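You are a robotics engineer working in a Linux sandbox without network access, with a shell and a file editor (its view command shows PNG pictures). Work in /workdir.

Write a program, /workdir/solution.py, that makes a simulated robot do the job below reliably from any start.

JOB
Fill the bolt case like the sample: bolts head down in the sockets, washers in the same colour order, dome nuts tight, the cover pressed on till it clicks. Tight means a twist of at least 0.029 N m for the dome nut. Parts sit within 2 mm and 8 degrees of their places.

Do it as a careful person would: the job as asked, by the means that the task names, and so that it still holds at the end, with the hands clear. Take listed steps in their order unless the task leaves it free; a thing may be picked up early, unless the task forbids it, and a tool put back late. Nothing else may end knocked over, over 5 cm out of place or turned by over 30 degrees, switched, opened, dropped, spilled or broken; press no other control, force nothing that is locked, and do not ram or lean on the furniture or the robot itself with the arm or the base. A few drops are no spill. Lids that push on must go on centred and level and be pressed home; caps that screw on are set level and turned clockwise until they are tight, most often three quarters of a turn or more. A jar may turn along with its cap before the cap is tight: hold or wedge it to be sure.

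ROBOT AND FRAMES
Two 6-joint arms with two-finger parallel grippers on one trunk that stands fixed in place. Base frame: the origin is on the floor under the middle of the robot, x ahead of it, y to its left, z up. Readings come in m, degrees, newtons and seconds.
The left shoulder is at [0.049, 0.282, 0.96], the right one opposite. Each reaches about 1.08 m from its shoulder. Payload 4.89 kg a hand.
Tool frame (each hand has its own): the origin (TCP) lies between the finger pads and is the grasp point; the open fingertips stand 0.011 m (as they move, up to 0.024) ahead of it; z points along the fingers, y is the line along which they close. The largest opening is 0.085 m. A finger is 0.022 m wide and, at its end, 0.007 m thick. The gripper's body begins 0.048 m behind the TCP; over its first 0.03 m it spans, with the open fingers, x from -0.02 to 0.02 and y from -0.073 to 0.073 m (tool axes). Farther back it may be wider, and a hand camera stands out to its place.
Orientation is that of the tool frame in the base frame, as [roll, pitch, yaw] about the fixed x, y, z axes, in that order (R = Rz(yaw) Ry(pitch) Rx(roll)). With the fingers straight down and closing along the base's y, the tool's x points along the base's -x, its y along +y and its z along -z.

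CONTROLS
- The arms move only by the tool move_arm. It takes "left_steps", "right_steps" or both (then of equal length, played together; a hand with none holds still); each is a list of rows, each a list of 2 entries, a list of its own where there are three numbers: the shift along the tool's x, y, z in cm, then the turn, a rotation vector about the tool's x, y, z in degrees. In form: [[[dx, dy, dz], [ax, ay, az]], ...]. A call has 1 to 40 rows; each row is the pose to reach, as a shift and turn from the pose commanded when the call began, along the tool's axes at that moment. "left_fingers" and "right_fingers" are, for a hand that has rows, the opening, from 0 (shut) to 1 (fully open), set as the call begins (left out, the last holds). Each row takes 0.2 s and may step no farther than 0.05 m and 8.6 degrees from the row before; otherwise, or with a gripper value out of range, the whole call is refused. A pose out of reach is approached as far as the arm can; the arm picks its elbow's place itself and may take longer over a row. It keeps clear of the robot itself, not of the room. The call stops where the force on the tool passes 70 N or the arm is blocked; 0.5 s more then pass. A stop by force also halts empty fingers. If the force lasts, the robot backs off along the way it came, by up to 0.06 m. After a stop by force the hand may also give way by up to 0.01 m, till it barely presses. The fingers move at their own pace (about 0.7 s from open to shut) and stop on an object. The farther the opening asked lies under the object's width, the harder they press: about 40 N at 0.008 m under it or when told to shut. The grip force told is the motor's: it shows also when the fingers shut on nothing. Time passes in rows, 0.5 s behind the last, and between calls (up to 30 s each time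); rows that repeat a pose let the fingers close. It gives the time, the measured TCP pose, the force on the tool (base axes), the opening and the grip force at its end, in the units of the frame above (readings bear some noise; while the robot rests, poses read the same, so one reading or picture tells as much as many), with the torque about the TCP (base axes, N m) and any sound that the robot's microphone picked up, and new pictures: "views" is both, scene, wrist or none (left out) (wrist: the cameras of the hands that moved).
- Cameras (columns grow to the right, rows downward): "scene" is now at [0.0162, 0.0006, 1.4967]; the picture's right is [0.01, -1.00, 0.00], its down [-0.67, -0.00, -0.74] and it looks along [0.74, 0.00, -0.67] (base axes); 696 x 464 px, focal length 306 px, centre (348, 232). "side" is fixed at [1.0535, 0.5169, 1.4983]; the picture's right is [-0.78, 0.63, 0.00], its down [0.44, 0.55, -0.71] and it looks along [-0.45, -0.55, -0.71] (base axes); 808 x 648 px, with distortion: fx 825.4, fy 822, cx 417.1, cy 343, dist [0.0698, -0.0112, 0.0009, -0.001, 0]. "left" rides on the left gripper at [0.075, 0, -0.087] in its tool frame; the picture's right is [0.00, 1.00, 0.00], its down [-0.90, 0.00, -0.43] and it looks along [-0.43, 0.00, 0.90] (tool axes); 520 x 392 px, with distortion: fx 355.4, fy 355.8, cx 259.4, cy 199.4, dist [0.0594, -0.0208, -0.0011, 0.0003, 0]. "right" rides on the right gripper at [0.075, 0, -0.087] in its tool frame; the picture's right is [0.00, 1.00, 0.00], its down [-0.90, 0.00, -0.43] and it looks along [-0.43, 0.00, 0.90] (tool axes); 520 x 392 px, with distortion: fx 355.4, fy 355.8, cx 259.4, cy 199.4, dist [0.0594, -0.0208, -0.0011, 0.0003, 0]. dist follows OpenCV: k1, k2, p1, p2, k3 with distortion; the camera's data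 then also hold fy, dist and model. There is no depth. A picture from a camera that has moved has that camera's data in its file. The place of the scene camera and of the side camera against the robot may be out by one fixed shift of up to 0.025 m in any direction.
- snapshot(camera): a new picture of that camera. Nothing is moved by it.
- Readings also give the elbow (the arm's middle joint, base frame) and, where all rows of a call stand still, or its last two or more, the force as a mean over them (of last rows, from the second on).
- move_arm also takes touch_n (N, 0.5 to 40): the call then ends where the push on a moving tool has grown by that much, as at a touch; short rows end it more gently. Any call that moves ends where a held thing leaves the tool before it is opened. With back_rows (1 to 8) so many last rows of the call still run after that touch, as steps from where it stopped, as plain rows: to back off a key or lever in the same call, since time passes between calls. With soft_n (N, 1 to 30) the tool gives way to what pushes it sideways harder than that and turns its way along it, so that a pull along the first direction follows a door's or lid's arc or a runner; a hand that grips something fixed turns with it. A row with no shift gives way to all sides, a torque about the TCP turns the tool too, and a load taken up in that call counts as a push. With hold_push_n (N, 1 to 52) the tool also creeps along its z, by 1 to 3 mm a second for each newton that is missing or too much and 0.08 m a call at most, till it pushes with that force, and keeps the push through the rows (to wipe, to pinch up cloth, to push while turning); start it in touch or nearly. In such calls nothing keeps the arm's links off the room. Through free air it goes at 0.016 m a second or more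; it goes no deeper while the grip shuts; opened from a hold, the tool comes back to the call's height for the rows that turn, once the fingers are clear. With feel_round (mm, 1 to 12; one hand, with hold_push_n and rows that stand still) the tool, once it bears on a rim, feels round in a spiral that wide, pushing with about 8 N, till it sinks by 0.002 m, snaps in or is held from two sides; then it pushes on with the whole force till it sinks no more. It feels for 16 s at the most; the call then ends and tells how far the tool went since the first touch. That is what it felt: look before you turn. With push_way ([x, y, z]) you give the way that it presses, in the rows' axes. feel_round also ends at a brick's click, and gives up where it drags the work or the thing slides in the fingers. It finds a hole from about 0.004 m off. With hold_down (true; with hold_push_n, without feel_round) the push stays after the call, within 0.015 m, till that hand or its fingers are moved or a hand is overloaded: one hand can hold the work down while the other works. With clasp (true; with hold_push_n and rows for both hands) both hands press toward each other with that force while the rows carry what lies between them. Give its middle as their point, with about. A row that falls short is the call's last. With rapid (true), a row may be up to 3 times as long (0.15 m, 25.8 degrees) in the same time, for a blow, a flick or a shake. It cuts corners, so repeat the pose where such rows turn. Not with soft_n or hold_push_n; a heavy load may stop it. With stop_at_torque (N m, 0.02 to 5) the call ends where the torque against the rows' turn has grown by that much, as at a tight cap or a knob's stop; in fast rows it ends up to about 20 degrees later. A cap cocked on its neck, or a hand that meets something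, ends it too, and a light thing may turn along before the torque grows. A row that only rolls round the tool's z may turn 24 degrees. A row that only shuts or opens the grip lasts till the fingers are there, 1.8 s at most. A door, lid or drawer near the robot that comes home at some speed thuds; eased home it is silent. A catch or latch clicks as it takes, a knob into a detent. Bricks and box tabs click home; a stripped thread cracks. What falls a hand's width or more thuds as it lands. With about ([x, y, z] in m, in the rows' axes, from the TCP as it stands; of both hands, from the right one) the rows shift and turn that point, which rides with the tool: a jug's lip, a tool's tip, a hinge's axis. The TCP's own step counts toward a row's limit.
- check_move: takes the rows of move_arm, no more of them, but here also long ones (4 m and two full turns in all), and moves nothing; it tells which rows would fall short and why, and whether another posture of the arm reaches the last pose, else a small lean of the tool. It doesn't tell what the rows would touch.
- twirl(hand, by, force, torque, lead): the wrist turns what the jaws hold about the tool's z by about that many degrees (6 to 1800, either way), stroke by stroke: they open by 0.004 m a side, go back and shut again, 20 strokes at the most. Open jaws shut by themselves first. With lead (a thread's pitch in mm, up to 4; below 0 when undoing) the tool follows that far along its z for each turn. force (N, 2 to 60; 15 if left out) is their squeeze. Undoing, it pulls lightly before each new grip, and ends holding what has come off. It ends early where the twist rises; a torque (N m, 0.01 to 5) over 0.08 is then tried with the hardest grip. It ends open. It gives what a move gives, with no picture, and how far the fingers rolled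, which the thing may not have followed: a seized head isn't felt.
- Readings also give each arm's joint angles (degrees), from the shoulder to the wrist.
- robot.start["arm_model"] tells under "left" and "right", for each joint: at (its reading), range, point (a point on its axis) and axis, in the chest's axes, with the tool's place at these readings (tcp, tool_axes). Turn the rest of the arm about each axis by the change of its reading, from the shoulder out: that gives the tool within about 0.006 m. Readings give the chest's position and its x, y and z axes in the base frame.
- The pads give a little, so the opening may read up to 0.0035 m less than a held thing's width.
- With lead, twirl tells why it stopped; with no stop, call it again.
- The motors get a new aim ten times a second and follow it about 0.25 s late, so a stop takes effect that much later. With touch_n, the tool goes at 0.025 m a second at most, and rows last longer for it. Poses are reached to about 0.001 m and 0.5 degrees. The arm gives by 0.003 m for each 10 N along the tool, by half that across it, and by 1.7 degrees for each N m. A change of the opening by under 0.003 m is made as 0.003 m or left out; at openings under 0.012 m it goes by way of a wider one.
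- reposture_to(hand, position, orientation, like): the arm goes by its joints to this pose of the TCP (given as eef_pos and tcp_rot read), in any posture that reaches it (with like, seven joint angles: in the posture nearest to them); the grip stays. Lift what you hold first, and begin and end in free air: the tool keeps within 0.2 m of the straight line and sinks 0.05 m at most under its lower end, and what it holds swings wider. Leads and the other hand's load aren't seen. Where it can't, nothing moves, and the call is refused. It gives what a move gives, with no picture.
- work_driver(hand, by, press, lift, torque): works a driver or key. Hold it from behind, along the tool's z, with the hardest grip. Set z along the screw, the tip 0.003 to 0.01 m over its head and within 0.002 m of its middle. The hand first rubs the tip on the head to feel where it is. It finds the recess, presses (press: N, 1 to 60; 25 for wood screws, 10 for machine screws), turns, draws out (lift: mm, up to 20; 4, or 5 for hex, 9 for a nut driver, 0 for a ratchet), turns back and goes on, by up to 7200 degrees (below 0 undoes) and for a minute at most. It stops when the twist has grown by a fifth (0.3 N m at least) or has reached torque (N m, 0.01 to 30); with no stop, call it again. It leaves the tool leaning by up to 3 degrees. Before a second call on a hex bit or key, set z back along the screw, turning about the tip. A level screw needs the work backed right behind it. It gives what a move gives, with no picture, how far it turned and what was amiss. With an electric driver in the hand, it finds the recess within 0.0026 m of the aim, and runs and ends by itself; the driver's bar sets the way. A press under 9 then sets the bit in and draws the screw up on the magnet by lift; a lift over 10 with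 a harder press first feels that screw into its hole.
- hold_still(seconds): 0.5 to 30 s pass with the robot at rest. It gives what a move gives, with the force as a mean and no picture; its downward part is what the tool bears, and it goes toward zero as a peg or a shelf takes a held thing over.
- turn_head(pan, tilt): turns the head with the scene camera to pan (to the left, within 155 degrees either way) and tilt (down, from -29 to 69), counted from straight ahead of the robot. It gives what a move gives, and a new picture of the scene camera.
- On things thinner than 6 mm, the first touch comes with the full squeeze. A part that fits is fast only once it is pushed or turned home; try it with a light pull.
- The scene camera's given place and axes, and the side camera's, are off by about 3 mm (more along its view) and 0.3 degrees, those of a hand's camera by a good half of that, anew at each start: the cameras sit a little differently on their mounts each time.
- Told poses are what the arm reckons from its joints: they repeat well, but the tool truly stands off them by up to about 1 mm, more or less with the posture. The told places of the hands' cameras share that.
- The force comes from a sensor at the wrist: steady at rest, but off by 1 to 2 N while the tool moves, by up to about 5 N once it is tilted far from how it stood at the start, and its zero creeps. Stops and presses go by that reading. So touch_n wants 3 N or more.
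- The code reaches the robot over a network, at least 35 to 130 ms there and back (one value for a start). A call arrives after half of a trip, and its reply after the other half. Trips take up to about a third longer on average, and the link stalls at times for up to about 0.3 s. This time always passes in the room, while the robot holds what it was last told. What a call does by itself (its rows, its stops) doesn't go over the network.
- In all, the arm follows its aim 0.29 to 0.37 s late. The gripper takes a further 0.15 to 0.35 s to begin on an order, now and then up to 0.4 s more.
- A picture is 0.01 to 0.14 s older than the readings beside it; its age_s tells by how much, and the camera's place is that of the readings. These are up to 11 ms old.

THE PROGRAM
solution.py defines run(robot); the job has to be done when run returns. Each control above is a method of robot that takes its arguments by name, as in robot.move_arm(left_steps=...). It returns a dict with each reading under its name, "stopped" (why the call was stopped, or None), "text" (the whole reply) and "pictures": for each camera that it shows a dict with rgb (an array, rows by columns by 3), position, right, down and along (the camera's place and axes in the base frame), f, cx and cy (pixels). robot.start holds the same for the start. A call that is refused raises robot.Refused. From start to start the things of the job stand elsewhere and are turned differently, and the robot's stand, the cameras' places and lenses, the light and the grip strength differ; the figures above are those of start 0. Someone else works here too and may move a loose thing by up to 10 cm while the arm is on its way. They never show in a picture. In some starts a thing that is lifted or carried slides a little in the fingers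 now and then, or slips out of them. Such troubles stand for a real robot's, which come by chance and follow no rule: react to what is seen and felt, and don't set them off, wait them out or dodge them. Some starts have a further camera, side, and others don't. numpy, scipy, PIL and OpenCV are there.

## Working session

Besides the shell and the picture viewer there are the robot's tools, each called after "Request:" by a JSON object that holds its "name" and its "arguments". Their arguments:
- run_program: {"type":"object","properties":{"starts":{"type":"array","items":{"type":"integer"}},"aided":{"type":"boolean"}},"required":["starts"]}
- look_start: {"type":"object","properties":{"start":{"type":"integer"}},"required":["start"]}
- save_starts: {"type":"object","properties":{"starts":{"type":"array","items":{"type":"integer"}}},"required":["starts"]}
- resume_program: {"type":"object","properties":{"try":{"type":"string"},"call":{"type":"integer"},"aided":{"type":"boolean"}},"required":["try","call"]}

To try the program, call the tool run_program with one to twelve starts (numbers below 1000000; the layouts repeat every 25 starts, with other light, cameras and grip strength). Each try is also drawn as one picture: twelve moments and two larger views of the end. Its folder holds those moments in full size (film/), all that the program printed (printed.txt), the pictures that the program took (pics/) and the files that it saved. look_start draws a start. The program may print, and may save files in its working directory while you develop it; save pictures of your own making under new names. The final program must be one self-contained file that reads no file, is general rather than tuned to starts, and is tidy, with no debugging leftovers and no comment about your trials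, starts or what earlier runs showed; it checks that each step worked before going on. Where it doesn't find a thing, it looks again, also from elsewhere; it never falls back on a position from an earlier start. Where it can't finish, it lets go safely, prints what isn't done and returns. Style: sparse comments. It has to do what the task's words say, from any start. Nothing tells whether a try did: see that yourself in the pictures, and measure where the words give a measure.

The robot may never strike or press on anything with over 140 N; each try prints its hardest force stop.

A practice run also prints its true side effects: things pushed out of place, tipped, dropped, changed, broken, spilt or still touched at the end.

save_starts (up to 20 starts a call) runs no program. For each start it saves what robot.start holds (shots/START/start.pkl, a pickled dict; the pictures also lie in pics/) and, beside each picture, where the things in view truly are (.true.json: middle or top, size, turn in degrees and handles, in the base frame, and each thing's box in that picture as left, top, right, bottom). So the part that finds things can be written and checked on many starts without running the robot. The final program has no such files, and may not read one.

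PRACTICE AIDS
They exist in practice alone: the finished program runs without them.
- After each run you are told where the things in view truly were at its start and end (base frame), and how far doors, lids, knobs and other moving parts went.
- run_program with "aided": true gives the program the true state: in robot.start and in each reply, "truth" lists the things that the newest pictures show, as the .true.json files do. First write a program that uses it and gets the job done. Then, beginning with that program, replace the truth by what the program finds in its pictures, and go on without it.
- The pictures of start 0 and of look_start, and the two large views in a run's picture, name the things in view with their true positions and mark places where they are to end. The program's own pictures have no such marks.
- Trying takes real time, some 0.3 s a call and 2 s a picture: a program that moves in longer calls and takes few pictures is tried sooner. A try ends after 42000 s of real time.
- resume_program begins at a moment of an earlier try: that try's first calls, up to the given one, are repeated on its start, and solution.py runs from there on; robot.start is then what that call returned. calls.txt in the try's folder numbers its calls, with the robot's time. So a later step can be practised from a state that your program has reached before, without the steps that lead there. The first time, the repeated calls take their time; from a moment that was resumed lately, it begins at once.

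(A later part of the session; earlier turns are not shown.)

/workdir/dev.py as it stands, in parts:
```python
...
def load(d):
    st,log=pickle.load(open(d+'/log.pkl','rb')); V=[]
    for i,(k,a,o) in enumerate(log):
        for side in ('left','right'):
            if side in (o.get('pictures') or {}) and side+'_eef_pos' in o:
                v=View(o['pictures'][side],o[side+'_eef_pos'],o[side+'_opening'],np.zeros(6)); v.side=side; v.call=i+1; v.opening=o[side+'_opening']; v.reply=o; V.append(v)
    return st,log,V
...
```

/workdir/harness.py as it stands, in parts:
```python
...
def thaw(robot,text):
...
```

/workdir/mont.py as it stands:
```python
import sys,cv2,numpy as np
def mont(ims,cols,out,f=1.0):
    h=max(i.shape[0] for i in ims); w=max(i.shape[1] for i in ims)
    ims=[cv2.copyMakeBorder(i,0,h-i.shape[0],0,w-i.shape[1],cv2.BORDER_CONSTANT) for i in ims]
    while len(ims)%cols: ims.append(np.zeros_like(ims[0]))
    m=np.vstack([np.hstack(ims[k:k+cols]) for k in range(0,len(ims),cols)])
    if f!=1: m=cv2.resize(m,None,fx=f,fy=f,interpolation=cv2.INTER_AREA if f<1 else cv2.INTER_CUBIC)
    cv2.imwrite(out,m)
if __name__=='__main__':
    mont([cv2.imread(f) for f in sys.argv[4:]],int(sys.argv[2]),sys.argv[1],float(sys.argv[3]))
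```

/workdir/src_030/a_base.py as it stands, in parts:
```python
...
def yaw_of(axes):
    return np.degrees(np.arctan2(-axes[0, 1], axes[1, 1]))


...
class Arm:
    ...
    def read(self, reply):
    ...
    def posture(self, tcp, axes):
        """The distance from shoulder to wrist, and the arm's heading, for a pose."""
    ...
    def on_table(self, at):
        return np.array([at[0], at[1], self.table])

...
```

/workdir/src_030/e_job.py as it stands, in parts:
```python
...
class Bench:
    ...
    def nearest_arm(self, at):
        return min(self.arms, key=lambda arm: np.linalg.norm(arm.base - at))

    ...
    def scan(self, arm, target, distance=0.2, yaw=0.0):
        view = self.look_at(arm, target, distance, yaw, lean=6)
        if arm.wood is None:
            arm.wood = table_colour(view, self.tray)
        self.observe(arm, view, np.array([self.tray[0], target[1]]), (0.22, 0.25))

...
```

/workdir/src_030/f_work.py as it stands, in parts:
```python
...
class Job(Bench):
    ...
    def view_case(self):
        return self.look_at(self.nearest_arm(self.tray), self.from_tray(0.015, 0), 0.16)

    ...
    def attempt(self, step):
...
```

```bash
cd /workdir && cat src/d_plan.py src/e_job.py; cat harness.py inj.py
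```

```text
@dataclass(frozen=True)
class Grip:
    """How a part is taken; heights are those of the fingertips' edge over its foot."""
    width: float
    wide: float
    lowest: float
    highest: float
    period: float


GRIPS = {"bolt": Grip(6 * MM, 20 * MM, 5.5 * MM, 11 * MM, 15),
         "washer": Grip(20 * MM, 30 * MM, 1.2 * MM, 3.6 * MM, 15),
         "nut": Grip(10 * MM, 20 * MM, 1.5 * MM, 4.8 * MM, 60),
         "cover": Grip(50 * MM, 66 * MM, 16 * MM, 22 * MM, 180),
         "lying bolt": Grip(11.5 * MM, 26 * MM, 1.5 * MM, 3.9 * MM, 15),
         "lying nut": Grip(11.5 * MM, 22 * MM, 1.5 * MM, 3.9 * MM, 15),
         "lying washer": Grip(20 * MM, 32 * MM, 1.5 * MM, 3.9 * MM, 15),
         "lying cover": Grip(50 * MM, 80 * MM, 24 * MM, 30 * MM, 180)}
LOOK_RISE = 40 * MM
LEANS = (0, 5, 10, 15, 20, 25, 30)
STROKE = 120


@dataclass(frozen=True)
class Way:
    """How the hand leans, and how far from the pads' middle the part sits."""
    lean: float
    aside: float

    def edge_height(self, grip):
        sine = np.sin(np.radians(self.lean))
        return grip.lowest + PAD_HALF * abs(sine) - self.aside * sine

    def pose(self, grip, at, yaw):
        axes = tool_axes(yaw, self.lean)
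        return at + UP * self.edge_height(grip) - axes @ [self.aside, 0, tip_depth(grip.width)], axes


def ways_to_hold(form, awkward):
    """The usual ways; with awkward, also those that only serve to get a part out of a corner."""
    if "cover" in form:
        return [Way(lean, 0.0) for lean in LEANS]
    ways = [Way(lean, min(lean * 0.4, 5) * MM) for lean in LEANS]
    if awkward:
        ways += [Way(lean, aside * MM) for lean in (0, 10, -10, 20, -20, 27, 35, -30, -40) for aside in (0, 7.5, -7.5)]
    return [way for way in ways if way.edge_height(GRIPS[form]) <= GRIPS[form].highest]


@cache
def hand_points(grip):
    """Points on the fingers, open and shut, the gripper's body, its camera and the wrist, in the tool frame."""
    lumps = [pair for sections in finger_sections(grip.wide) for pair in itertools.pairwise(sections)]
    lumps += [sections[:2] for sections in finger_sections(grip.width - 2 * MM)]
    lumps.append([rectangle(0.045, 0.1, -0.03, 0.03, z) for z in (-0.068, -0.12)])
    lumps.append([rectangle(-0.038, 0.038, -0.038, 0.038, z) for z in (-0.062, -0.1)])
    lumps.append([rectangle(-0.05, 0.05, -0.05, 0.05, z) for z in (-0.14, -0.3)])
    points = []
    for low, high in lumps:
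        for corners in np.linspace(low, high, 4):
            points += [np.linspace(corners[k - 1], corners[k], 4, endpoint=False) for k in range(4)]
    return np.vstack(points)


def pose_costs(arm, grip, way, at, yaws, blocks, rise=LOOK_RISE):
    """For each yaw, how awkward it is to hold a part there; infinite where it can't be done."""
    near = [block for block in blocks if block.distance(at) < 0.08 + 0.3 * abs(np.sin(np.radians(way.lean)))]
    costs = []
    for yaw in yaws:
        tcp, axes = way.pose(grip, at, yaw)
        stretch, heading = arm.posture(tcp + UP * rise, axes)
        roll = abs(yaw - heading)
        if stretch > STRETCH_LIMIT or roll > 160 or abs(yaw) > 172:
            costs.append(np.inf)
            continue
        points = tcp + hand_points(grip) @ axes.T + UP * np.array([0, rise / 2])[:, None, None]
        room = min([block.distance(points).min() for block in near], default=1.0)
        tight = max(0, 1 - room / (9 * MM))
        costs.append(np.inf if room < 1.5 * MM else roll / 15 + max(roll - 135, 0) + 30 * tight**2)
    return np.array(costs)


@dataclass
class Plan:
    cost: float
    arm: Arm = None
    way: Way = None
    pick_yaw: float = 0.0
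    place_yaw: float = 0.0

    def __bool__(self):
        return bool(np.isfinite(self.cost))


def plan_carry(arms, part, goal, goal_yaw, blocks, awkward=False, screw=False):
    """The best way to take a part and set it down at the goal, turned to goal_yaw if given."""
    grip = GRIPS[part.form]
    askew = awkward and part.form == "nut"
    period = 15 if askew else grip.period
    picks = wrap(part.yaw + 90, period) + np.arange(-180, 181, period)
    places = np.arange(-180.0, 181, 15) + (0 if goal_yaw is None else wrap(goal_yaw, 15))
    apart = places[None, :] - picks[:, None]
    pairing = np.abs(apart) / 60
    if goal_yaw is not None:
        pairing[np.abs(wrap(part.yaw + apart - goal_yaw, SYMMETRY[part.form])) > 1] = np.inf
    if askew:
        off_flats = np.abs(wrap(picks - part.yaw - 90, 60))
        pairing += np.where(off_flats < 20, off_flats, np.inf)[:, None]
    if part.lying:
        pairing += (np.abs(wrap(picks - part.yaw, 180)) / 9 + np.abs(wrap(picks - part.yaw, 90)) / 2)[:, None]
    best = Plan(np.inf)
    for way, arm in itertools.product(ways_to_hold(part.form, awkward), arms):
        effort = abs(way.lean) + 3 * max(abs(way.lean) - 20, 0) + (5 if abs(way.aside) > 5 * MM else 0)
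        if effort >= best.cost:
            continue
        costs = pose_costs(arm, grip, way, part.at, picks, blocks)[:, None] + pairing + effort
        if costs.min() >= best.cost:
            continue
        costs = costs + pose_costs(arm, grip, way, goal, places, blocks)
        if screw:
            strokes, span = pose_costs(arm, grip, way, goal, places, blocks, 4 * MM), STROKE // 15
            costs = costs + [strokes[j - span:j + 1].max() if j >= span else np.inf for j in range(len(places))]
        i, j = np.unravel_index(costs.argmin(), costs.shape)
        if costs[i, j] < best.cost:
            best = Plan(costs[i, j], arm, way, picks[i], places[j])
    return best


# By kind: the way a lying part is taken, and the lean at which it then stands nearly upright
STANDING_UP = {"bolt": (Way(-55, 1.2 * MM), Way(25, 0.0)), "nut": (Way(-55, -11.9 * MM), Way(15, 0.0)),
               "washer": (Way(-25, -4 * MM), Way(25, 0.0))}


def plan_standing_up(arms, part, blocks):
    ways, grip = STANDING_UP[part.kind], GRIPS[part.form]
    yaws = wrap(part.yaw + np.arange(0, 360, SYMMETRY[part.form]), 360)
    plans = [Plan(sum(pose_costs(arm, grip, way, part.at, [yaw], blocks)[0] for way in ways), arm, ways[0], yaw, yaw)
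             for arm in arms for yaw in yaws]
    best = min(plans, key=lambda plan: plan.cost)
    return best if best.cost < 20 else Plan(np.inf)


TRAVEL_HEIGHT, SEARCH_DEPTH = 0.118, 0.165
# Places to look at, from the tray; all but the first two of an arm are used only while something is missing
SURVEY = {"right": [(-0.12, -0.12), (-0.01, -0.17), (-0.12, 0.0), (0.07, -0.19), (-0.06, -0.26), (-0.17, -0.1)],
          "left": [(-0.12, 0.19), (-0.01, 0.22), (-0.12, 0.36), (-0.01, 0.38), (0.07, 0.22), (-0.17, 0.1)]}


class Bench:
    """Knows where things are, and moves the arms about to see them."""

    def __init__(self, robot):
        self.arms = [Arm(robot, "right"), Arm(robot, "left")]
        self.out = set(self.arms)
        self.parts, self.may_lie = [], False

    def park(self, arm):
        if arm in self.out:
            home = arm.base + [0.48, 0, 0.1]
            arm.travel(home, tool_axes(0), min(home[2], arm.aim[2] + 0.12))
            self.out.discard(arm)

    def call(self, arm):
        for other in self.arms:
            if other is not arm:
                self.park(other)
        self.out.add(arm)

    def go(self, arm, tcp, axes, opening=None, look=False):
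        self.call(arm)
        arm.travel(tcp, axes, self.tray[2] + TRAVEL_HEIGHT, opening, views="wrist" if look else "none")
        return arm.view() if look else None

    def look_at(self, arm, target, distance, yaw=0.0, lean=0.0):
        """A picture with the open hand pointing at the target, leaned outward as far as its reach needs."""
        across = np.cross(target - arm.base, UP)
        for outward in range(0, 46, 3):
            axes = rotmat(outward * across / np.linalg.norm(across)) @ tool_axes(yaw, lean)
            tcp = target - axes[:, 2] * distance
            tcp[2] = max(tcp[2], self.tray[2] + 0.095)
            if arm.reaches(tcp, axes):
                return self.go(arm, tcp, axes, FULL_OPENING, look=True)
        raise Mishap(f"the {arm.side} arm can't get a view of {np.round(target, 2)}")

    def nearest_arm(self, at):
        return min(self.arms, key=lambda arm: np.linalg.norm(arm.base - at))

    def from_tray(self, x, y):
        return self.tray + turn("z", self.tray_yaw) @ [x, y, 0]

    def fixtures(self):
        """The nest's plate, its rails, the tray and the sample."""
        boxes = [(self.tray, 34, 108, 4.5), (self.tray, 33, 92, 7), (self.tray, 24, 83, 13), (self.sample, 28, 90, 68)]
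        return [Block(at, self.tray_yaw, np.array([x, y]) * MM, height * MM) for at, x, y, height in boxes]

    def blocks(self, *but):
        return self.fixtures() + [part.block() for part in self.parts if part not in but]

    def find_case(self):
        for arm, ys in zip(self.arms * 2, [(-0.07, 0.04), (0.2, 0.09), (-0.25, -0.16), (0.0, 0.1)]):
            self.call(arm)
            views = []
            for y in ys:
                arm.travel(arm.base * [0, 0, 1] + [0.68, y, 0.11], tool_axes(0, 10), 0.0, FULL_OPENING,
                           views="wrist")
                views.append(arm.view())
            z = table_height(views, (0.82, np.mean(ys)))
            for view in views:
                if found := find_tray(view, z):
                    self.tray, self.tray_yaw = found
                    self.sample = self.from_tray(SAMPLE_BEHIND, 0)
                    for each in self.arms:
                        each.table = self.tray[2]
                    return
        raise Trouble("the tray was not found")

    def read_colours(self):
        """The hues of the sample's washers, socket by socket."""
        arms = sorted(self.arms, key=lambda arm: np.linalg.norm(arm.base - self.tray))
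        for distance, arm in itertools.product((0.17, 0.13, 0.22), arms):
            view = self.look_at(arm, self.from_tray(0.04, 0), distance)
            if found := read_sample(view, arm.on_table(self.from_tray(SAMPLE_BEHIND, 0)), self.tray_yaw):
                gaps = [abs(wrap(a - b, 360)) for a, b in itertools.combinations(found[1], 2)]
                if min(gaps) > 15:
                    self.sample, self.hues = found
                    return
        raise Trouble("the sample's colours could not be read")

    def note(self, seen):
        """Takes a sighting into the list of loose parts; bolt or nut is told from all views together."""
        for part in self.parts:
            near = np.linalg.norm(part.at[:2] - seen.at[:2]) < 9 * MM
            if part.kind == seen.kind == "cover" or (near and "cover" not in (part.kind, seen.kind)):
                part.at, part.yaw, part.hue, part.kind, part.lying = seen.at, seen.yaw, seen.hue, seen.kind, seen.lying
                part.share = max(part.share, seen.share)
                part.boltness += seen.boltness
                if part.kind in ("bolt", "nut"):
                    part.kind = "bolt" if part.boltness > 0 else "nut"
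                return
        self.parts.append(seen)

    def observe(self, arm, view, centre, half, cover=True):
        """Brings the list of loose parts up to date from a picture."""
        if cover and (seen := find_cover(view, centre, half, arm.table, arm.wood, self.fixtures())):
            dbg("      cover", seen)  # DEV
            if seen.share > FOUND_SHARE["cover"]:
                self.note(seen)
        for seen in find_parts(view, centre, half, arm.table, arm.wood, self.fixtures(), self.may_lie):
            if seen.at[0] < self.tray[0] + SEARCH_DEPTH:
                self.note(seen)
        covers = [part.block() for part in self.parts if part.kind == "cover"]
        self.parts = [part for part in self.parts if part.kind == "cover" or not (
            any(block.distance(part.at) < 3 * MM for block in covers)
            or bare_share(view, part.at + UP * 5 * MM, 7 * MM, arm.wood) > 0.97)]

    def scan(self, arm, target, distance=0.2, yaw=0.0):
        view = self.look_at(arm, target, distance, yaw, lean=6)
        if arm.wood is None:
            arm.wood = table_colour(view, self.tray)
        self.observe(arm, view, np.array([self.tray[0], target[1]]), (0.22, 0.25))

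    def search(self, enough):
        """Looks over the table from one place after another till enough is found."""
        for yaw, arm in itertools.product((0, 60), self.arms):
            for x, y in SURVEY[arm.side]:
                if enough():
                    return
                self.scan(arm, self.from_tray(x, y), yaw=-arm.sign * yaw)
            self.may_lie = True

    def free_spots(self, near, room, part=None):
        """Places on the table with room round them, or round the part if it stood there; the nearest first."""
        middle, half = self.from_tray(-0.01, 0.06), np.array([0.115, 0.28])
        outline = np.zeros((1, 3))
        if part and part.kind == "cover":
            outline = level_grid((0, 0), COVER_HALF, 12 * MM, 0.0).reshape(-1, 3) @ turn("z", part.yaw).T
            half -= np.abs(outline).max(0)[:2] - 20 * MM
        spots = level_grid(middle, half, 10 * MM, self.tray[2]).reshape(-1, 3)
        gaps = np.min([block.distance(spots[:, None] + outline).min(1) for block in self.blocks(part)], axis=0)
        order = np.argsort(np.linalg.norm(spots - near, axis=1))
        return spots[order][gaps[order] >= min(room, gaps.max())]

    def feel_top(self, arm, top, half_width, above, below):
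        """The height at which the shut fingers meet a top expected here, or None."""
        heading = arm.posture(top, tool_axes(0))[1]
        for lean in LEANS:
            axes = tool_axes(heading, lean)
            tip = np.array([0, 3.5 * MM, tip_depth(0)])
            rise = min(half_width, 11 * MM) * np.tan(np.radians(lean))
            tcp = top + UP * (rise + above) - axes @ tip
            if arm.reaches(tcp + UP * 0.02, axes):
                break
        if np.linalg.norm(arm.aim[:2] - tcp[:2]) > 0.03 or arm not in self.out:
            self.go(arm, tcp + UP * 0.01, axes, 0)
        else:
            arm.travel(tcp + UP * 0.01, axes, tcp[2] + 0.015, 0)
        arm.move(tcp, rest=1)
        met = arm.touch_down(above + below)
        return (arm.tcp + arm.axes @ tip)[2] - rise if met else None

    def calibrate(self, arm):
        """Feels the table's height, and finds how the hand's camera sits from pictures all round."""
        for x, y in ((-0.08, 0.15), (-0.1, 0.22), (-0.03, 0.2)):
            near = self.from_tray(x, arm.sign * y)
            spot = self.free_spots(near, 0.035)[0]
            heading = arm.posture(spot, tool_axes(0))[1]
            views = [self.look_at(arm, spot, distance, heading + yaw, lean) for yaw, lean, distance in
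                     [(-110, 0, 0.1), (-55, 0, 0.1), (0, 18, 0.11), (55, 0, 0.1), (110, 0, 0.1), (0, 0, 0.17),
                      (0, 0, 0.1)]]
            self.observe(arm, views[-1], spot, (0.09, 0.09), cover=False)
            spot = self.free_spots(spot, 0.03)[0]
            if bare_share(views[-1], spot, 16 * MM, arm.wood) < 0.95:
                continue
            height = self.feel_top(arm, spot, 1.0, 6 * MM, 8 * MM)
            if height is None:
                continue
            arm.table = height
            mount, mismatch = calibrate(views, spot, arm.table, arm.wood)
            dbg(arm.side, "table", arm.table, "mount", mount * 1000, mismatch)  # DEV
            if mismatch < 0.25:
                arm.mount = mount
                return
        raise Trouble(f"the {arm.side} hand's camera could not be calibrated")

    def survey(self):
        self.find_case()
        for arm in self.arms:
            for x, y in SURVEY[arm.side][:2]:
                self.scan(arm, self.from_tray(x, y))
            self.calibrate(arm)
        self.search(lambda: len(self.parts) >= 3 * len(SOCKET_YS) + 1)
        arm = self.nearest_arm(self.tray)
        if found := fit_tray(self.look_at(arm, self.tray, 0.1), self.tray, self.tray_yaw, 6 * MM):
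            self.tray[:2], self.tray_yaw = found[0][:2], found[1]
        self.tray[2] = np.mean([arm.table for arm in self.arms])
        self.read_colours()
        dbg("sample", self.sample, np.array(self.hues))  # DEV
        dbg("tray", self.tray, self.tray_yaw, *self.parts, sep="\n")  # DEV


# ---- dev harness
import pickle as _pk, time as _tm, traceback as _tb
np.set_printoptions(suppress=True,precision=4,linewidth=200,legacy='1.25')
_dbg=[]
def dbg(*a,sep=' '):
    def f(x):
        if isinstance(x,Part): return '%s %s yaw %.0f sh %.2f hue %.0f b %.2f'%(x.form,np.round(x.at*1000,1),x.yaw,x.share,x.hue,x.boltness)
        if isinstance(x,(float,np.floating)): return '%.4g'%x
        if isinstance(x,np.ndarray) and np.abs(x).max()>2: return str(np.round(x,1))
        return str(x)
    _dbg.append(('[%d] '%REC.n if REC else '')+sep.join(map(f,a)))
REC=None
def near_truth(arm):
    out=[]
    for t in (arm.reply.get("truth") or []):
        if np.linalg.norm(np.array(t['centre'])[:2]-arm.tcp[:2])<0.02 and 'tray' not in t['name']: out.append('%s(%d,%d,%d y%d t%d)'%(t['name'].split()[-1][:4],*np.round(np.array(t['centre'])*1000),t['yaw'],t['tilt']))
    return ' '.join(out)
class _Rec:
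    def __init__(s,r): s._r=r; s.log=[]; s.start=r.start; s.Refused=r.Refused; s.n=0
    def __getattr__(s,k):
        f=getattr(s._r,k)
        def g(**a):
            o=f(**a); s.n+=1
            s.log.append((k,a,{x:y for x,y in o.items()}))
            if o.get('heard'): dbg('HEARD',o['heard'])
            if o.get('stopped') and 'changed by as much' not in o['stopped']: dbg('STOPPED',o['stopped'])
            return o
        return g
_run=globals().get("run_exp",run)
def run(robot):
    global REC
    REC=r=_Rec(robot); t0=_tm.time()
    try: _run(r)
    except BaseException:
        dbg(_tb.format_exc()); raise
    finally:
        dbg('real time',_tm.time()-t0)
        st={k:v for k,v in robot.start.items() if k!='pictures'}
        _pk.dump((st,r.log),open('log.pkl','wb'))
        open('debug.txt','w').write('\n'.join(_dbg)+'\n')
def freeze(job):
    """the job's state as plain data"""
    import copy
    def plain(x):
        if isinstance(x,Arm): return ('arm',x.side)
        if isinstance(x,View): return None
        if isinstance(x,(Part,Plan,Hold,Way)): return (type(x).__name__,{k:plain(v) for k,v in vars(x).items()})
        if isinstance(x,(list,set)): return type(x)(plain(v) for v in x)
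        return x
    return _pk.dumps(({k:plain(v) for k,v in vars(job).items()},
        [{k:(v if k!='reply' else {a:b for a,b in v.items() if a!='pictures'}) for k,v in vars(a).items() if k!='robot'} for a in job.arms]))
def thaw(robot,text):
    import base64,zlib
    d,arms=_pk.loads(zlib.decompress(base64.b64decode(text)))
    A={}
    for a in arms:
        A[a['side']]=arm=object.__new__(Arm); vars(arm).update(a); arm.robot=robot
    def real(x):
        if isinstance(x,tuple) and len(x)==2 and isinstance(x[0],str):
            if x[0]=='arm': return A[x[1]]
            o=object.__new__(globals()[x[0]]); vars(o).update({k:real(v) for k,v in x[1].items()}); return o
        if isinstance(x,(list,set)): return type(x)(real(v) for v in x)
        return x
    job=object.__new__(Job); vars(job).update({k:real(v) for k,v in d.items()})
    return job

STATES={}
def step_mark(job,steps):
    dbg("==",steps[0][0],max(a.reply["clock"] for a in job.arms))
    if DROPS['job']: DROPS['rng']=np.random.default_rng([DROPS['seed'],len(steps),int(abs(job.tray[1])*1e5) if len(steps)<15 else 0]); DROPS['left']=DROPS['n']
    if REC:
        import base64,zlib
        STATES[REC.n]=(15-len(steps),base64.b64encode(zlib.compress(freeze(job))).decode())
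        _pk.dump(STATES,open('states.pkl','wb'))
def dev_job(robot):
    job,skip=(thaw(robot,STATE),SKIP) if 'STATE' in globals() else (Job(robot),0)
    if 'INJECT' in globals(): inject(job,**INJECT)
    return job,skip

# ---- injected drops
DROPS={'p':0.0,'left':0,'rng':None,'job':None,'kinds':('bolt','washer','nut','cover'),'rows':(5,13)}
_follow=Arm.follow
def _dropping(self,poses,opening=None,**o):
    job=DROPS['job']
    if job and job.hold and DROPS['left'] and job.hold.part.kind in DROPS['kinds'] and len(poses)>=9 and o.get('views')=='wrist' and DROPS['rng'].random()<DROPS['p']:
        DROPS['left']-=1
        k=int(min(DROPS['rng'].integers(*DROPS['rows']),len(poses)-3))
        _follow(self,poses[:k-2]); _follow(self,poses[k-2:k+2],job.hold.width+7*MM); _follow(self,[self.stay()]*5,max(job.hold.width-5*MM,0),**o)
        dbg('INJECTED DROP',job.hold.part.kind,'row',k,'of',len(poses),'at',(job.hold.at()-job.tray)*1000)
        self.stopped='injected drop'
        return
    return _follow(self,poses,opening,**o)
Arm.follow=_dropping
def inject(job,p,n,seed=0,**k):
    DROPS.update(job=job,p=p,left=n,n=n,seed=seed,rng=np.random.default_rng(int(job.arms[0].tcp[0]*1e4)+seed),**k)

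INJECT=dict(p=0.6,n=1,seed=1,rows=(6,13))
```

```bash
cd /workdir && cat t6.py; python t6.py runs/030_start3 runs/030_start18 runs/030_start0; ls runs | tail -8
```

```text
import re,sys
for d in sys.argv[1:]:
    print(d); tot=None
    for l in open(d+'/debug.txt'):
        b=re.search(r'bolt\(\S+ y(-?\d+) t(\d+)',l); n=re.search(r'nut\(\S+ y(-?\d+) t(\d+)',l); w=re.search(r'wash\(\S+ y(-?\d+) t(\d+)',l)
        if 'pick nut' in l: lean=l.split()[-3]; off=None
        if not(n and (b or w)): continue
        if b and w: off=int(w[1])-int(b[1])
        if b: by=int(b[1])
        else: by=int(w[1])-(off or 0)
        rel=int(n[1])-by
        if ' touch ' in l: tot=0; last=rel; out=[]
        elif 'stroke' in l: tot+=(last-rel+60)%360-60; last=rel
        elif 'tight' in l:
            tot+=(last-rel+120)%360-120; last=rel; v=re.findall(r'-?\d+\.?\d*(?:e-?\d+)?',l.split('tight')[1])
            out.append('%d(s%.0f %.1f>%.1f%s)'%(tot,float(v[0]),float(v[6]),float(v[9]),' t'+n[2] if int(n[2])>2 else '')); g=v[2]
        elif 'nut top' in l: tot+=(last-rel+120)%360-120; print('  ',tot,'lean',lean,'grip',g,'bolt',(by%60)-30,' '.join(out))
runs/030_start3
   1821 lean 0 grip 31.8 bolt -3 1756(s-3 1.7>-0.9) 1818(s20 1.8>1.3) 1822(s16 1.5>0.6) 1821(s19 1.6>0.8)
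   1825 lean 20 grip 32.4 bolt -3 1760(s2 1.4>1.1) 1818(s20 1.7>1.1) 1824(s10 1.8>1.3) 1825(s20 2.2>1.4)
   1830 lean 0 grip 31.7 bolt -3 1758(s-2 1.6>1.1) 1819(s18 1.4>1.0) 1828(s10 2.1>1.4) 1830(s18 1.5>1.0)
runs/030_start18
   1819 lean 0 grip 21.5 bolt -3 1752(s3 1.9>0.3) 1812(s19 1.4>-0.2) 1818(s12 1.6>1.1) 1819(s18 1.1>0.5)
   1819 lean 0 grip 21 bolt -3 1753(s2 1.3>0.9) 1815(s20 1.7>1.2) 1819(s13 1.6>1.4) 1819(s21 1.7>0.8)
   1818 lean 5 grip 21.6 bolt -3 1754(s6 2.3>1.8) 1810(s22 2.1>1.4) 1817(s10 1.9>1.3) 1818(s20 1.5>0.6)
runs/030_start0
029_start0
029_start18
029_start3
029_start7
030_start0
030_start18
030_start3
030_start7
```

```bash
cd /workdir && cat g.sh; cat ed.py; grep -n "^\[9[2-7]\]" runs/030_start7/debug.txt | cut -c1-200 | tail -12; tail -5 runs/030_start7/printed.txt; python - <<'E'
import pickle,numpy as np
np.set_printoptions(suppress=True,precision=3,linewidth=200)
st,log=pickle.load(open('runs/030_start7/log.pkl','rb'))
print(len(log))
for i in range(92,min(len(log),99)):
    k,a,o=log[i]
    side='left' if 'left_steps' in a else 'right'
    print(i+1,side,len(a[side+'_steps']),o[side+'_eef_pos'],o[side+'_tcp_rot'],o['stopped'],a.get('views'))
E
```

```text
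# g.sh run from to: the main events
awk -F'[][]' -v a=${2:-0} -v b=${3:-99999} '$2>=a && $2<=b' runs/$1/debug.txt | grep -E 'INJECTED|MISHAP|STOPPED|HEARD|relay|stray|rescue|pick|grip |look |==|felt|bolt tip|nut top' | sed 's/  */ /g; s/hue 0 //; s/the .* arm injected drop/inj/' | grep -v 'MISHAP inj' | cut -c1-${4:-140}
def sub(f,a,b,n=1):
    f='/workdir/src/'+{'a':'a_base','b':'b_vision','c':'c_survey','d':'d_plan','e':'e_job','f':'f_work'}[f]+'.py'
    s=open(f).read(); assert s.count(a)>=1,(f,a); assert n!=1 or s.count(a)==1,(f,a,s.count(a)); open(f,'w').write(s.replace(a,b))
228:[93]   grip 5.2 22.8 [ 0.6106 -0.0349  0.0191] bolt(876,112,808 y148 t0)
229:[94] STOPPED stopped in row 6 (left hand): the held thing left the tool; the commanded pose is now the measured one
230:[95]       blob washer [900.3 183.  799.7] yaw 0 sh 0.50 hue -1 b 0.00
231:[95]       blob lying bolt [911.3 100.2 799.7] yaw 114 sh 0.76 hue 0 b 0.36
232:[96] real time 381.9
Stopped: row 1 steps farther than a row can; nothing moved. Not done: bolt 3, bolt 4, washer 1, washer 2, washer 3, washer 4, nut 1, nut 2, nut 3, nut 4, set the cover on, press the cover home.
96
93 left 5 [0.8759, 0.1112, 0.8306] [-179.9, 5.1, 102.5] None wrist
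94 left 6 [0.8662, 0.0999, 0.9182] [180.0, 5.1, 109.8] stopped in row 6 (left hand): the held thing left the tool; the commanded pose is now the measured one None
95 left 12 [0.8501, 0.0995, 0.9489] [179.9, 6.0, -179.9] None wrist
96 left 20 [0.5406, 0.4204, 1.0592] [-179.8, 0.2, 179.9] None None
```

```bash
cd /workdir && cat t16.py; cat dev.py | head -60
```

```text
from dev import *
P=pickle.load(open('pairs.pkl','rb')); ims=[]
for key,(kind,old,new,seen,wood,dd) in P.items():
    fo,fn=blur(colour_features(old),1),blur(colour_features(new),1); fn=fn-np.median((fn-fo)[seen],axis=0)
    odd=np.linalg.norm(colour_features(new)[...,:2]-wood,axis=-1)>0.2; out=[]
    for r,th in ((0,.08),(1,.05),(1,.07),(2,.04)):
        ch=np.linalg.norm(fn-np.clip(fn,cv2.erode(fo,disc(r)),cv2.dilate(fo,disc(r))),axis=-1)
        fresh=cv2.morphologyEx(((ch>th)&seen&odd).astype(np.uint8),cv2.MORPH_OPEN,np.ones((2,2),np.uint8))
        lab=cv2.connectedComponents(cv2.dilate(fresh,disc(2.9)))[1]*fresh
        out.append(int(np.bincount(lab.ravel(),minlength=2)[1:].max()*.49))
        if (r,th)==(1,.05): F=fresh
    if out[0]>8:
        print(key,kind,out,'%.1f'%(dd*1000))
    if out[0]>19:
        im=np.clip(bgr(new)*1.4,0,255).astype(np.uint8); im[(cv2.dilate(F,disc(1))-F)>0]=(255,0,255); cv2.putText(im,'%s %d'%key,(3,12),0,.4,(255,255,255)); ims.append(im)
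mont(ims,4,'v/a.png',1)
import glob,pickle,json,sys,time
src=''.join(open(f).read()+'\n' for f in sorted(glob.glob('/workdir/src/*.py')))
exec(compile(src+open('/workdir/harness.py').read(),'src','exec'))
from mont import mont
np.set_printoptions(suppress=True,precision=4,linewidth=170)
def load(d):
    st,log=pickle.load(open(d+'/log.pkl','rb')); V=[]
    for i,(k,a,o) in enumerate(log):
        for side in ('left','right'):
            if side in (o.get('pictures') or {}) and side+'_eef_pos' in o:
                v=View(o['pictures'][side],o[side+'_eef_pos'],o[side+'_opening'],np.zeros(6)); v.side=side; v.call=i+1; v.opening=o[side+'_opening']; v.reply=o; V.append(v)
    return st,log,V
def bgr(x): return cv2.cvtColor(x,cv2.COLOR_RGB2BGR)
def truth(s):
    th={}
    for f in glob.glob(f'/workdir/shots/{s%25}/pics/*.true.json'):
        for t in json.load(open(f))['things']: th[(t['name'],tuple(t['centre']))]=t
    return list(th.values())
```

```bash
cd /workdir && tail -22 runs/030_start7/debug.txt | cut -c1-160; grep -n "tray" runs/030_start7/debug.txt | head; grep -A2 "\] tray" runs/030_start7/debug.txt
```

```text
[58]   target [-1.5292 -0.2613  0.    ] 0.7447
[65]   touch True [ 0.3 -0.2 -3.9] [-0.5 -0.2  1.3] bolt(800,-62,821 y-90 t0)
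[70]   bolt tip 11.8 bolt(800,-62,821 y-89 t0)
[70] == bolt 2 297.6
[72] pick bolt [734.6 278.  799.7] yaw 23 sh 0.89 hue 0 b 0.41 left 2.01 0 0 -21.7 -14.66
[74]   look bolt [733.7 278.5 799.7] yaw 23 sh 0.76 hue 0 b 0.36
[74]       blob bolt [733.7 278.5 799.7] yaw 23 sh 0.76 hue 0 b 0.36
[77]   grip 5.2 22.4 [-0.0617  0.0293 -0.3156] bolt(734,279,808 y-98 t0)
[78]    match 1 0.7907
[78]   in hand 0 5.2 [799.6 -24.7 856.7] bolt(800,-24,865 y-90 t0)
[78]   target [-1.0719 -0.2963  0.    ] 0.7373
[81]   touch True [-0.3 -0.2 -4. ] [-0.1  0.   1.3] bolt(800,-24,821 y-90 t0)
[86]   bolt tip 11.8 bolt(800,-24,821 y-90 t0)
[86] == bolt 3 344
[88] pick bolt [873.9 111.  799.5] yaw 12 sh 0.89 hue 0 b 0.92 left 13.99 2 5 -77.7 0.3359
[90]   look bolt [875.3 111.1 799.7] yaw 28 sh 0.71 hue 0 b 0.26
[90]       blob bolt [875.3 111.1 799.7] yaw 29 sh 0.71 hue 0 b 0.25
[93]   grip 5.2 22.8 [ 0.6106 -0.0349  0.0191] bolt(876,112,808 y148 t0)
[94] STOPPED stopped in row 6 (left hand): the held thing left the tool; the commanded pose is now the measured one
[95]       blob washer [900.3 183.  799.7] yaw 0 sh 0.50 hue -1 b 0.00
[95]       blob lying bolt [911.3 100.2 799.7] yaw 114 sh 0.76 hue 0 b 0.36
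[96] real time 381.9
158:[40] tray
205:[52]    stray areas [0.]
[40] tray
[ 0.8006 -0.0054  0.7996]
0.3359
```

```bash
cd /workdir && cat > t17.py <<'E'
from dev import *
S=pickle.load(open('runs/030_start7/states.pkl','rb'))
print(S.keys())
class R:
    class Refused(Exception): pass
    def move_arm(s,**a):
        for side in ('left','right'):
            if side+'_steps' in a:
                rows=np.array(a[side+'_steps']); print(side,len(rows)); print(rows[:3].reshape(-1,6)); raise SystemExit
job=thaw(R(),S[86][1])
arm=job.arms[0]; print(arm.aim,arm.tcp,arm.aim_axes,np.linalg.det(arm.aim_axes), job.nearest_arm(job.tray).side, job.out)
job.out=set()
job.view_case()
E
python t17.py
```

```text
dict_keys([0, 40, 70, 86])
[ 0.5398 -0.4199  1.0604] [ 0.5392 -0.4197  1.0609] [[-1.     -0.001   0.001 ]
 [-0.001   1.     -0.0005]
 [-0.001  -0.0005 -1.    ]] 0.9999999999999999 right {<dev.Arm object at 0x7f4c69a4f9d0>}
right 17
[[-1.8413  2.7624  0.6728 -0.002   0.004   0.004 ]
 [-3.6825  5.5247  1.3456 -0.004   0.008   0.008 ]
 [-5.5238  8.2871  2.0183 -0.006   0.012   0.012 ]]
```

```bash
cd /workdir && cat >> t17.py <<'E'
E
sed -i 's/^job.view_case()$//' t17.py; cat >> t17.py <<'E'
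st,log=pickle.load(open('runs/030_start7/log.pkl','rb'))
arm=job.arms[1]; arm.read(log[94][2]); arm.aim,arm.aim_axes=arm.tcp,arm.axes; job.out={arm}
print(yaw_of(arm.axes),arm.posture(arm.tcp,arm.axes))
job.scan(arm,arm.on_table([.866,.1]),.15,50)
E
python t17.py
```

```text
dict_keys([0, 40, 70, 86])
[ 0.5398 -0.4199  1.0604] [ 0.5392 -0.4197  1.0609] [[-1.     -0.001   0.001 ]
 [-0.001   1.     -0.0005]
 [-0.001  -0.0005 -1.    ]] 0.9999999999999999 right {<dev.Arm object at 0x7f6675cff9d0>}
0.11045285682454135 (0.7518333937080859, -13.49061400272355)
left 9
[[ -0.0823  -0.1646   0.0091  -0.7309   0.0115  -7.0895]
 [ -0.1647  -0.3292   0.0182  -1.4619   0.0212 -14.179 ]
 [ -0.247   -0.4938   0.0273  -2.1931   0.0292 -21.2685]]
```

```bash
cd /workdir && cat > t17.py <<'E'
from dev import *
S=pickle.load(open('runs/030_start7/states.pkl','rb'))
st,log=pickle.load(open('runs/030_start7/log.pkl','rb'))
class R:
    n=86
    class Refused(Exception): pass
    def move_arm(s,**a):
        for side in ('left','right'):
            if side+'_steps' in a:
                rows=np.array(a[side+'_steps']); print(s.n+1,side,len(rows),rows[0].ravel())
                if s.n>=95: import traceback; traceback.print_stack(limit=9); print(rows.reshape(-1,6)); raise SystemExit
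        s.n+=1
        return log[s.n-1][2]
job=thaw(R(),S[86][1])
job.attempt(partial(job.set_bolt,2))
E
python t17.py 2>&1 | tail -40
```

```text
  File "src", line 1158, in view_case
  File "src", line 949, in look_at
  File "src", line 937, in go
  File "src", line 933, in call
  File "src", line 927, in park
  File "src", line 251, in travel
  File "src", line 1678, in _dropping
  File "src", line 177, in follow
  File "/workdir/t17.py", line 11, in move_arm
    if s.n>=95: import traceback; traceback.print_stack(limit=9); print(rows.reshape(-1,6)); raise SystemExit
87 left 22 [ 0.0105  0.0052 -3.     -0.     -0.      0.    ]
88 right 17 [-1.8413  2.7624  0.6728 -0.002   0.004   0.004 ]
89 right 21 [ 0.0373 -0.0241 -3.3445 -0.6403 -1.1695  0.0013]
90 left 19 [-2.3859 -2.2043  1.0166  0.0166 -0.3618  5.5475]
91 left 1 [ 0.099   0.1159  1.4976 -0.0248  0.0301  0.0589]
92 left 8 [ 0.0287 -0.0004  0.3531  0.     -0.      0.    ]
93 left 5 [0. 0. 0. 0. 0. 0.]
94 left 17 [-0.256  -0.0033 -2.8879  0.      0.     -0.    ]
95 left 12 [ 0.0258 -0.1475 -0.31   -0.6295 -0.0899 -6.9917]
96 left 20 [-0.2909  0.0014 -2.7682  0.     -0.      0.    ]
[[ -0.2909   0.0014  -2.7682   0.      -0.       0.    ]
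 [ -0.5819   0.0029  -5.5363   0.      -0.       0.    ]
 [ -0.8728   0.0043  -8.3045   0.      -0.       0.    ]
 [ -1.1638   0.0058 -11.0726   0.      -0.       0.    ]
 [ -1.1638   0.0058 -11.0726   0.       0.       0.    ]
 [  1.2095   2.4703 -11.3208   0.0025   0.4615   0.0024]
 [  3.5827   4.9348 -11.5689   0.0051   0.9231   0.0048]
 [  5.956    7.3993 -11.8171   0.0076   1.3846   0.0073]
 [  8.3292   9.8639 -12.0652   0.0101   1.8461   0.0097]
 [ 10.7025  12.3284 -12.3134   0.0125   2.3077   0.0121]
 [ 13.0757  14.7929 -12.5615   0.015    2.7692   0.0145]
 [ 15.449   17.2574 -12.8097   0.0174   3.2308   0.017 ]
 [ 17.8222  19.7219 -13.0578   0.0198   3.6923   0.0194]
 [ 20.1955  22.1864 -13.306    0.0222   4.1538   0.0218]
 [ 22.5687  24.6509 -13.5541   0.0246   4.6154   0.0242]
 [ 24.942   27.1154 -13.8023   0.0269   5.0769   0.0267]
 [ 27.3153  29.58   -14.0504   0.0292   5.5384   0.0291]
 [ 29.6885  32.0445 -14.2986   0.0315   6.       0.0315]
 [ 29.6885  32.0445 -14.2986   0.0315   6.       0.0315]
 [ 29.6885  32.0445 -14.2986   0.0315   6.       0.0315]]
```

```bash
cd /workdir && sed -i 's/s.n>=95/s.n>=96/' t17.py; python t17.py 2>&1 | grep -A8 "^97"; cat runs/030_start7/calls.txt | tail -4 | cut -c1-400; cat runs/030_start7/printed.txt | cut -c1-300
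```

```text
97 right 17 [-1.8376  2.7645  0.6701 -0.004   0.004  -0.    ]
[[ -1.8376   2.7645   0.6701  -0.004    0.004   -0.    ]
 [ -3.6751   5.5289   1.3402  -0.008    0.008   -0.    ]
 [ -5.5127   8.2934   2.0104  -0.012    0.012   -0.    ]
 [ -7.3503  11.0578   2.6805  -0.016    0.016   -0.    ]
 [ -9.1879  13.8223   3.3506  -0.02     0.02    -0.    ]
 [-11.0254  16.5867   4.0207  -0.024    0.024   -0.    ]
 [-12.863   19.3512   4.6908  -0.028    0.028   -0.    ]
 [-14.7006  22.1156   5.3609  -0.032    0.032   -0.0001]
93 370.9 s move_arm
94 372.8 s move_arm
95 375.9 s move_arm
96 383.1 s move_arm
Stopped: row 1 steps farther than a row can; nothing moved. Not done: bolt 3, bolt 4, washer 1, washer 2, washer 3, washer 4, nut 1, nut 2, nut 3, nut 4, set the cover on, press the cover home.
```

```bash
cd /workdir && for r in 029_start0 029_start3 029_start7 029_start18 030_start0 030_start3 030_start18; do echo $r; grep -E "pick lying|look lying|look (nut|bolt)|grip |MISHAP" runs/$r/debug.txt | grep -A2 "pick lying" | sed 's/  */ /g; s/hue 0 //' | cut -c1-120 | grep -v '^--' | head -24; done 2>/dev/null | head -120
```

```text
029_start0
029_start3
029_start7
029_start18
030_start0
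[110] pick lying bolt [668.9 -52. 800. ] yaw 304 sh 0.70 b 0.30 right 14.95 1.2 -55 -56.12 -56.12
[111] look lying bolt [669.4 -51.9 800. ] yaw 303 sh 0.51 b 0.19
[116] grip 5.6 36.7 [ 0.4772 0.1694 -0.0903] bolt(671,-55,804 y-151 t101)
[137] pick lying bolt [776.7 275.6 798.7] yaw 241 sh 0.65 b 0.25 left 15.44 1.2 -55 -119.4 -119.4
[139] look lying bolt [777.7 276.7 798.7] yaw 241 sh 0.41 b 0.11
[144] grip 5.6 36.8 [ 0.1841 0.3155 -0.5841] bolt(776,274,804 y65 t101)
030_start3
[109] pick lying bolt [731.2 -19.9 800.4] yaw 108 sh 0.81 b 0.56 right 10.99 0 0 -71.81 60
[111] look lying bolt [731.1 -19.1 799.3] yaw 108 sh 0.62 b 0.24
[116] grip 11.5 31.7 [-0.6942 0.2432 -0.6694] bolt(730,-17,804 y-73 t101)
[121] pick lying bolt [720.8 -24.5 799.3] yaw 240 sh 0.81 b 0.24 left 14.47 1.2 -55 -120 -120
[123] look lying nut [724.5 -18.7 800.4] yaw 328 sh 0.52 b -0.07
[123] MISHAP the lying bolt was a lying nut at 328 degrees
[123] pick lying bolt [722. 219.1 799.3] yaw 4 sh 0.67 b 0.08 left 9.225 -7.5 0 3.869 -60
[124] look lying bolt [722.8 218.7 800.4] yaw 3 sh 0.71 b 0.24
[129] grip 11.5 32 [-0.4792 0.0061 -1.0694] bolt(725,219,804 y-94 t101)
[134] pick lying bolt [779.7 -25.8 800.4] yaw -60 sh 0.71 b 0.24 right 13.42 1.2 -55 -60.1 -60.1
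[136] look lying bolt [779.2 -24.7 799.3] yaw 301 sh 0.36 b 0.10
[137] MISHAP the bolt was not where it had been
[137] pick lying bolt [779.3 -25. 799.3] yaw 300 sh 0.70 b 0.28 right 14.91 1.2 -55 -59.54 -59.54
[138] look lying bolt [779.1 -24.6 799.3] yaw 300 sh 0.44 b 0.12
[143] grip 5.6 29.6 [ 0.5231 0.0391 -0.2903] bolt(781,-28,804 y-155 t101)
[187] pick lying bolt [721.3 -24.5 800.4] yaw 238 sh 0.81 b 0.09 left 14.77 1.2 -55 -121.5 -121.5
[188] look lying bolt [721.8 -24.7 800.4] yaw 238 sh 0.39 b 0.11
[189] MISHAP the bolt was not where it had been
[189] pick lying bolt [721.4 -24.8 800.4] yaw 238 sh 0.67 b 0.31 left 14.99 1.2 -55 -121.6 -121.6
[190] look lying bolt [721.3 -24.7 800.4] yaw 238 sh 0.40 b 0.11
[191] MISHAP the bolt was not where it had been
[191] pick lying bolt [721.3 -24.9 800.4] yaw 238 sh 0.69 b 0.29 left 15.71 1.2 -55 -122.3 -122.3
[192] look lying bolt [721.4 -24.9 800.4] yaw 238 sh 0.41 b 0.11
[197] grip 5.6 29.7 [ 0.0372 -0.1305 -0.5903] bolt(720,-27,804 y57 t101)
030_start18
[93] pick lying bolt [ 768.2 -133.5 799.6] yaw 185 sh 0.75 b 0.25 right 12.95 7.5 0 5.212 60
[94] look lying bolt [ 767.7 -133.4 799.6] yaw 186 sh 0.55 b 0.23
[99] grip 11.5 21.8 [ 0.4469 -0.1207 -0.6571] bolt(765,-134,804 y90 t101)
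[104] pick lying bolt [779.9 74.8 799.6] yaw 240 sh 0.75 b 0.23 left 17.76 1.2 -55 -120.2 -120.2
[106] look lying bolt [780. 74.1 798.5] yaw 239 sh 0.38 b 0.11
[107] MISHAP the bolt was not where it had been
[107] pick lying bolt [779.6 73.7 798.5] yaw 239 sh 0.73 b 0.22 left 19.8 1.2 -55 -120.7 -120.7
[108] look lying bolt [780.1 74.2 798.5] yaw 240 sh 0.45 b 0.16
[113] grip 5.6 20.7 [ 0.184 0.4125 -0.366 ] bolt(779,72,804 y143 t101)
[170] pick lying bolt [ 770.3 -137.7 799.6] yaw 287 sh 0.74 b 0.19 left 14.83 0 0 16.99 -30
[172] look lying bolt [ 769.1 -139. 798.5] yaw 286 sh 0.67 b 0.33
[177] grip 16.1 22.4 [-0.4617 0.1881 -1.3451] bolt(770,-138,805 y105 t88)
[182] pick lying bolt [781.5 74.9 798.5] yaw 240 sh 0.74 b 0.33 left 11.89 0 0 -30.13 -30
[183] look lying bolt [781.9 76.6 798.5] yaw 239 sh 0.67 b 0.37
[188] grip 16.1 22 [ 0.1574 -0.075 -0.7451] bolt(783,77,806 y61 t86)
[193] pick lying bolt [780.4 74.9 798.5] yaw 240 sh 0.74 b 0.37 left 11.87 0 0 -29.96 -30
[194] look lying bolt [781.7 76. 798.5] yaw 240 sh 0.61 b 0.32
[199] grip 16.3 21.9 [-0.0737 -0.2037 -0.6451] bolt(782,77,805 y-120 t96)
[204] pick lying bolt [780.2 75.1 798.5] yaw 240 sh 0.74 b 0.32 left 11.88 0 0 -30.1 -30
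[205] look lying bolt [781.1 76.8 798.5] yaw 240 sh 0.61 b 0.34
[210] grip 16.3 21.8 [ 0.0711 0.1622 -0.4451] bolt(782,78,804 y-119 t99)
[215] pick lying bolt [780. 74.9 798.5] yaw 240 sh 0.74 b 0.34 left 11.87 0 0 -29.95 -30
[216] look lying bolt [781.2 77.2 798.5] yaw 240 sh 0.59 b 0.31
[221] grip 16.3 21.5 [ 0.2226 -0.2339 -0.4451] bolt(782,78,804 y-119 t98)
```

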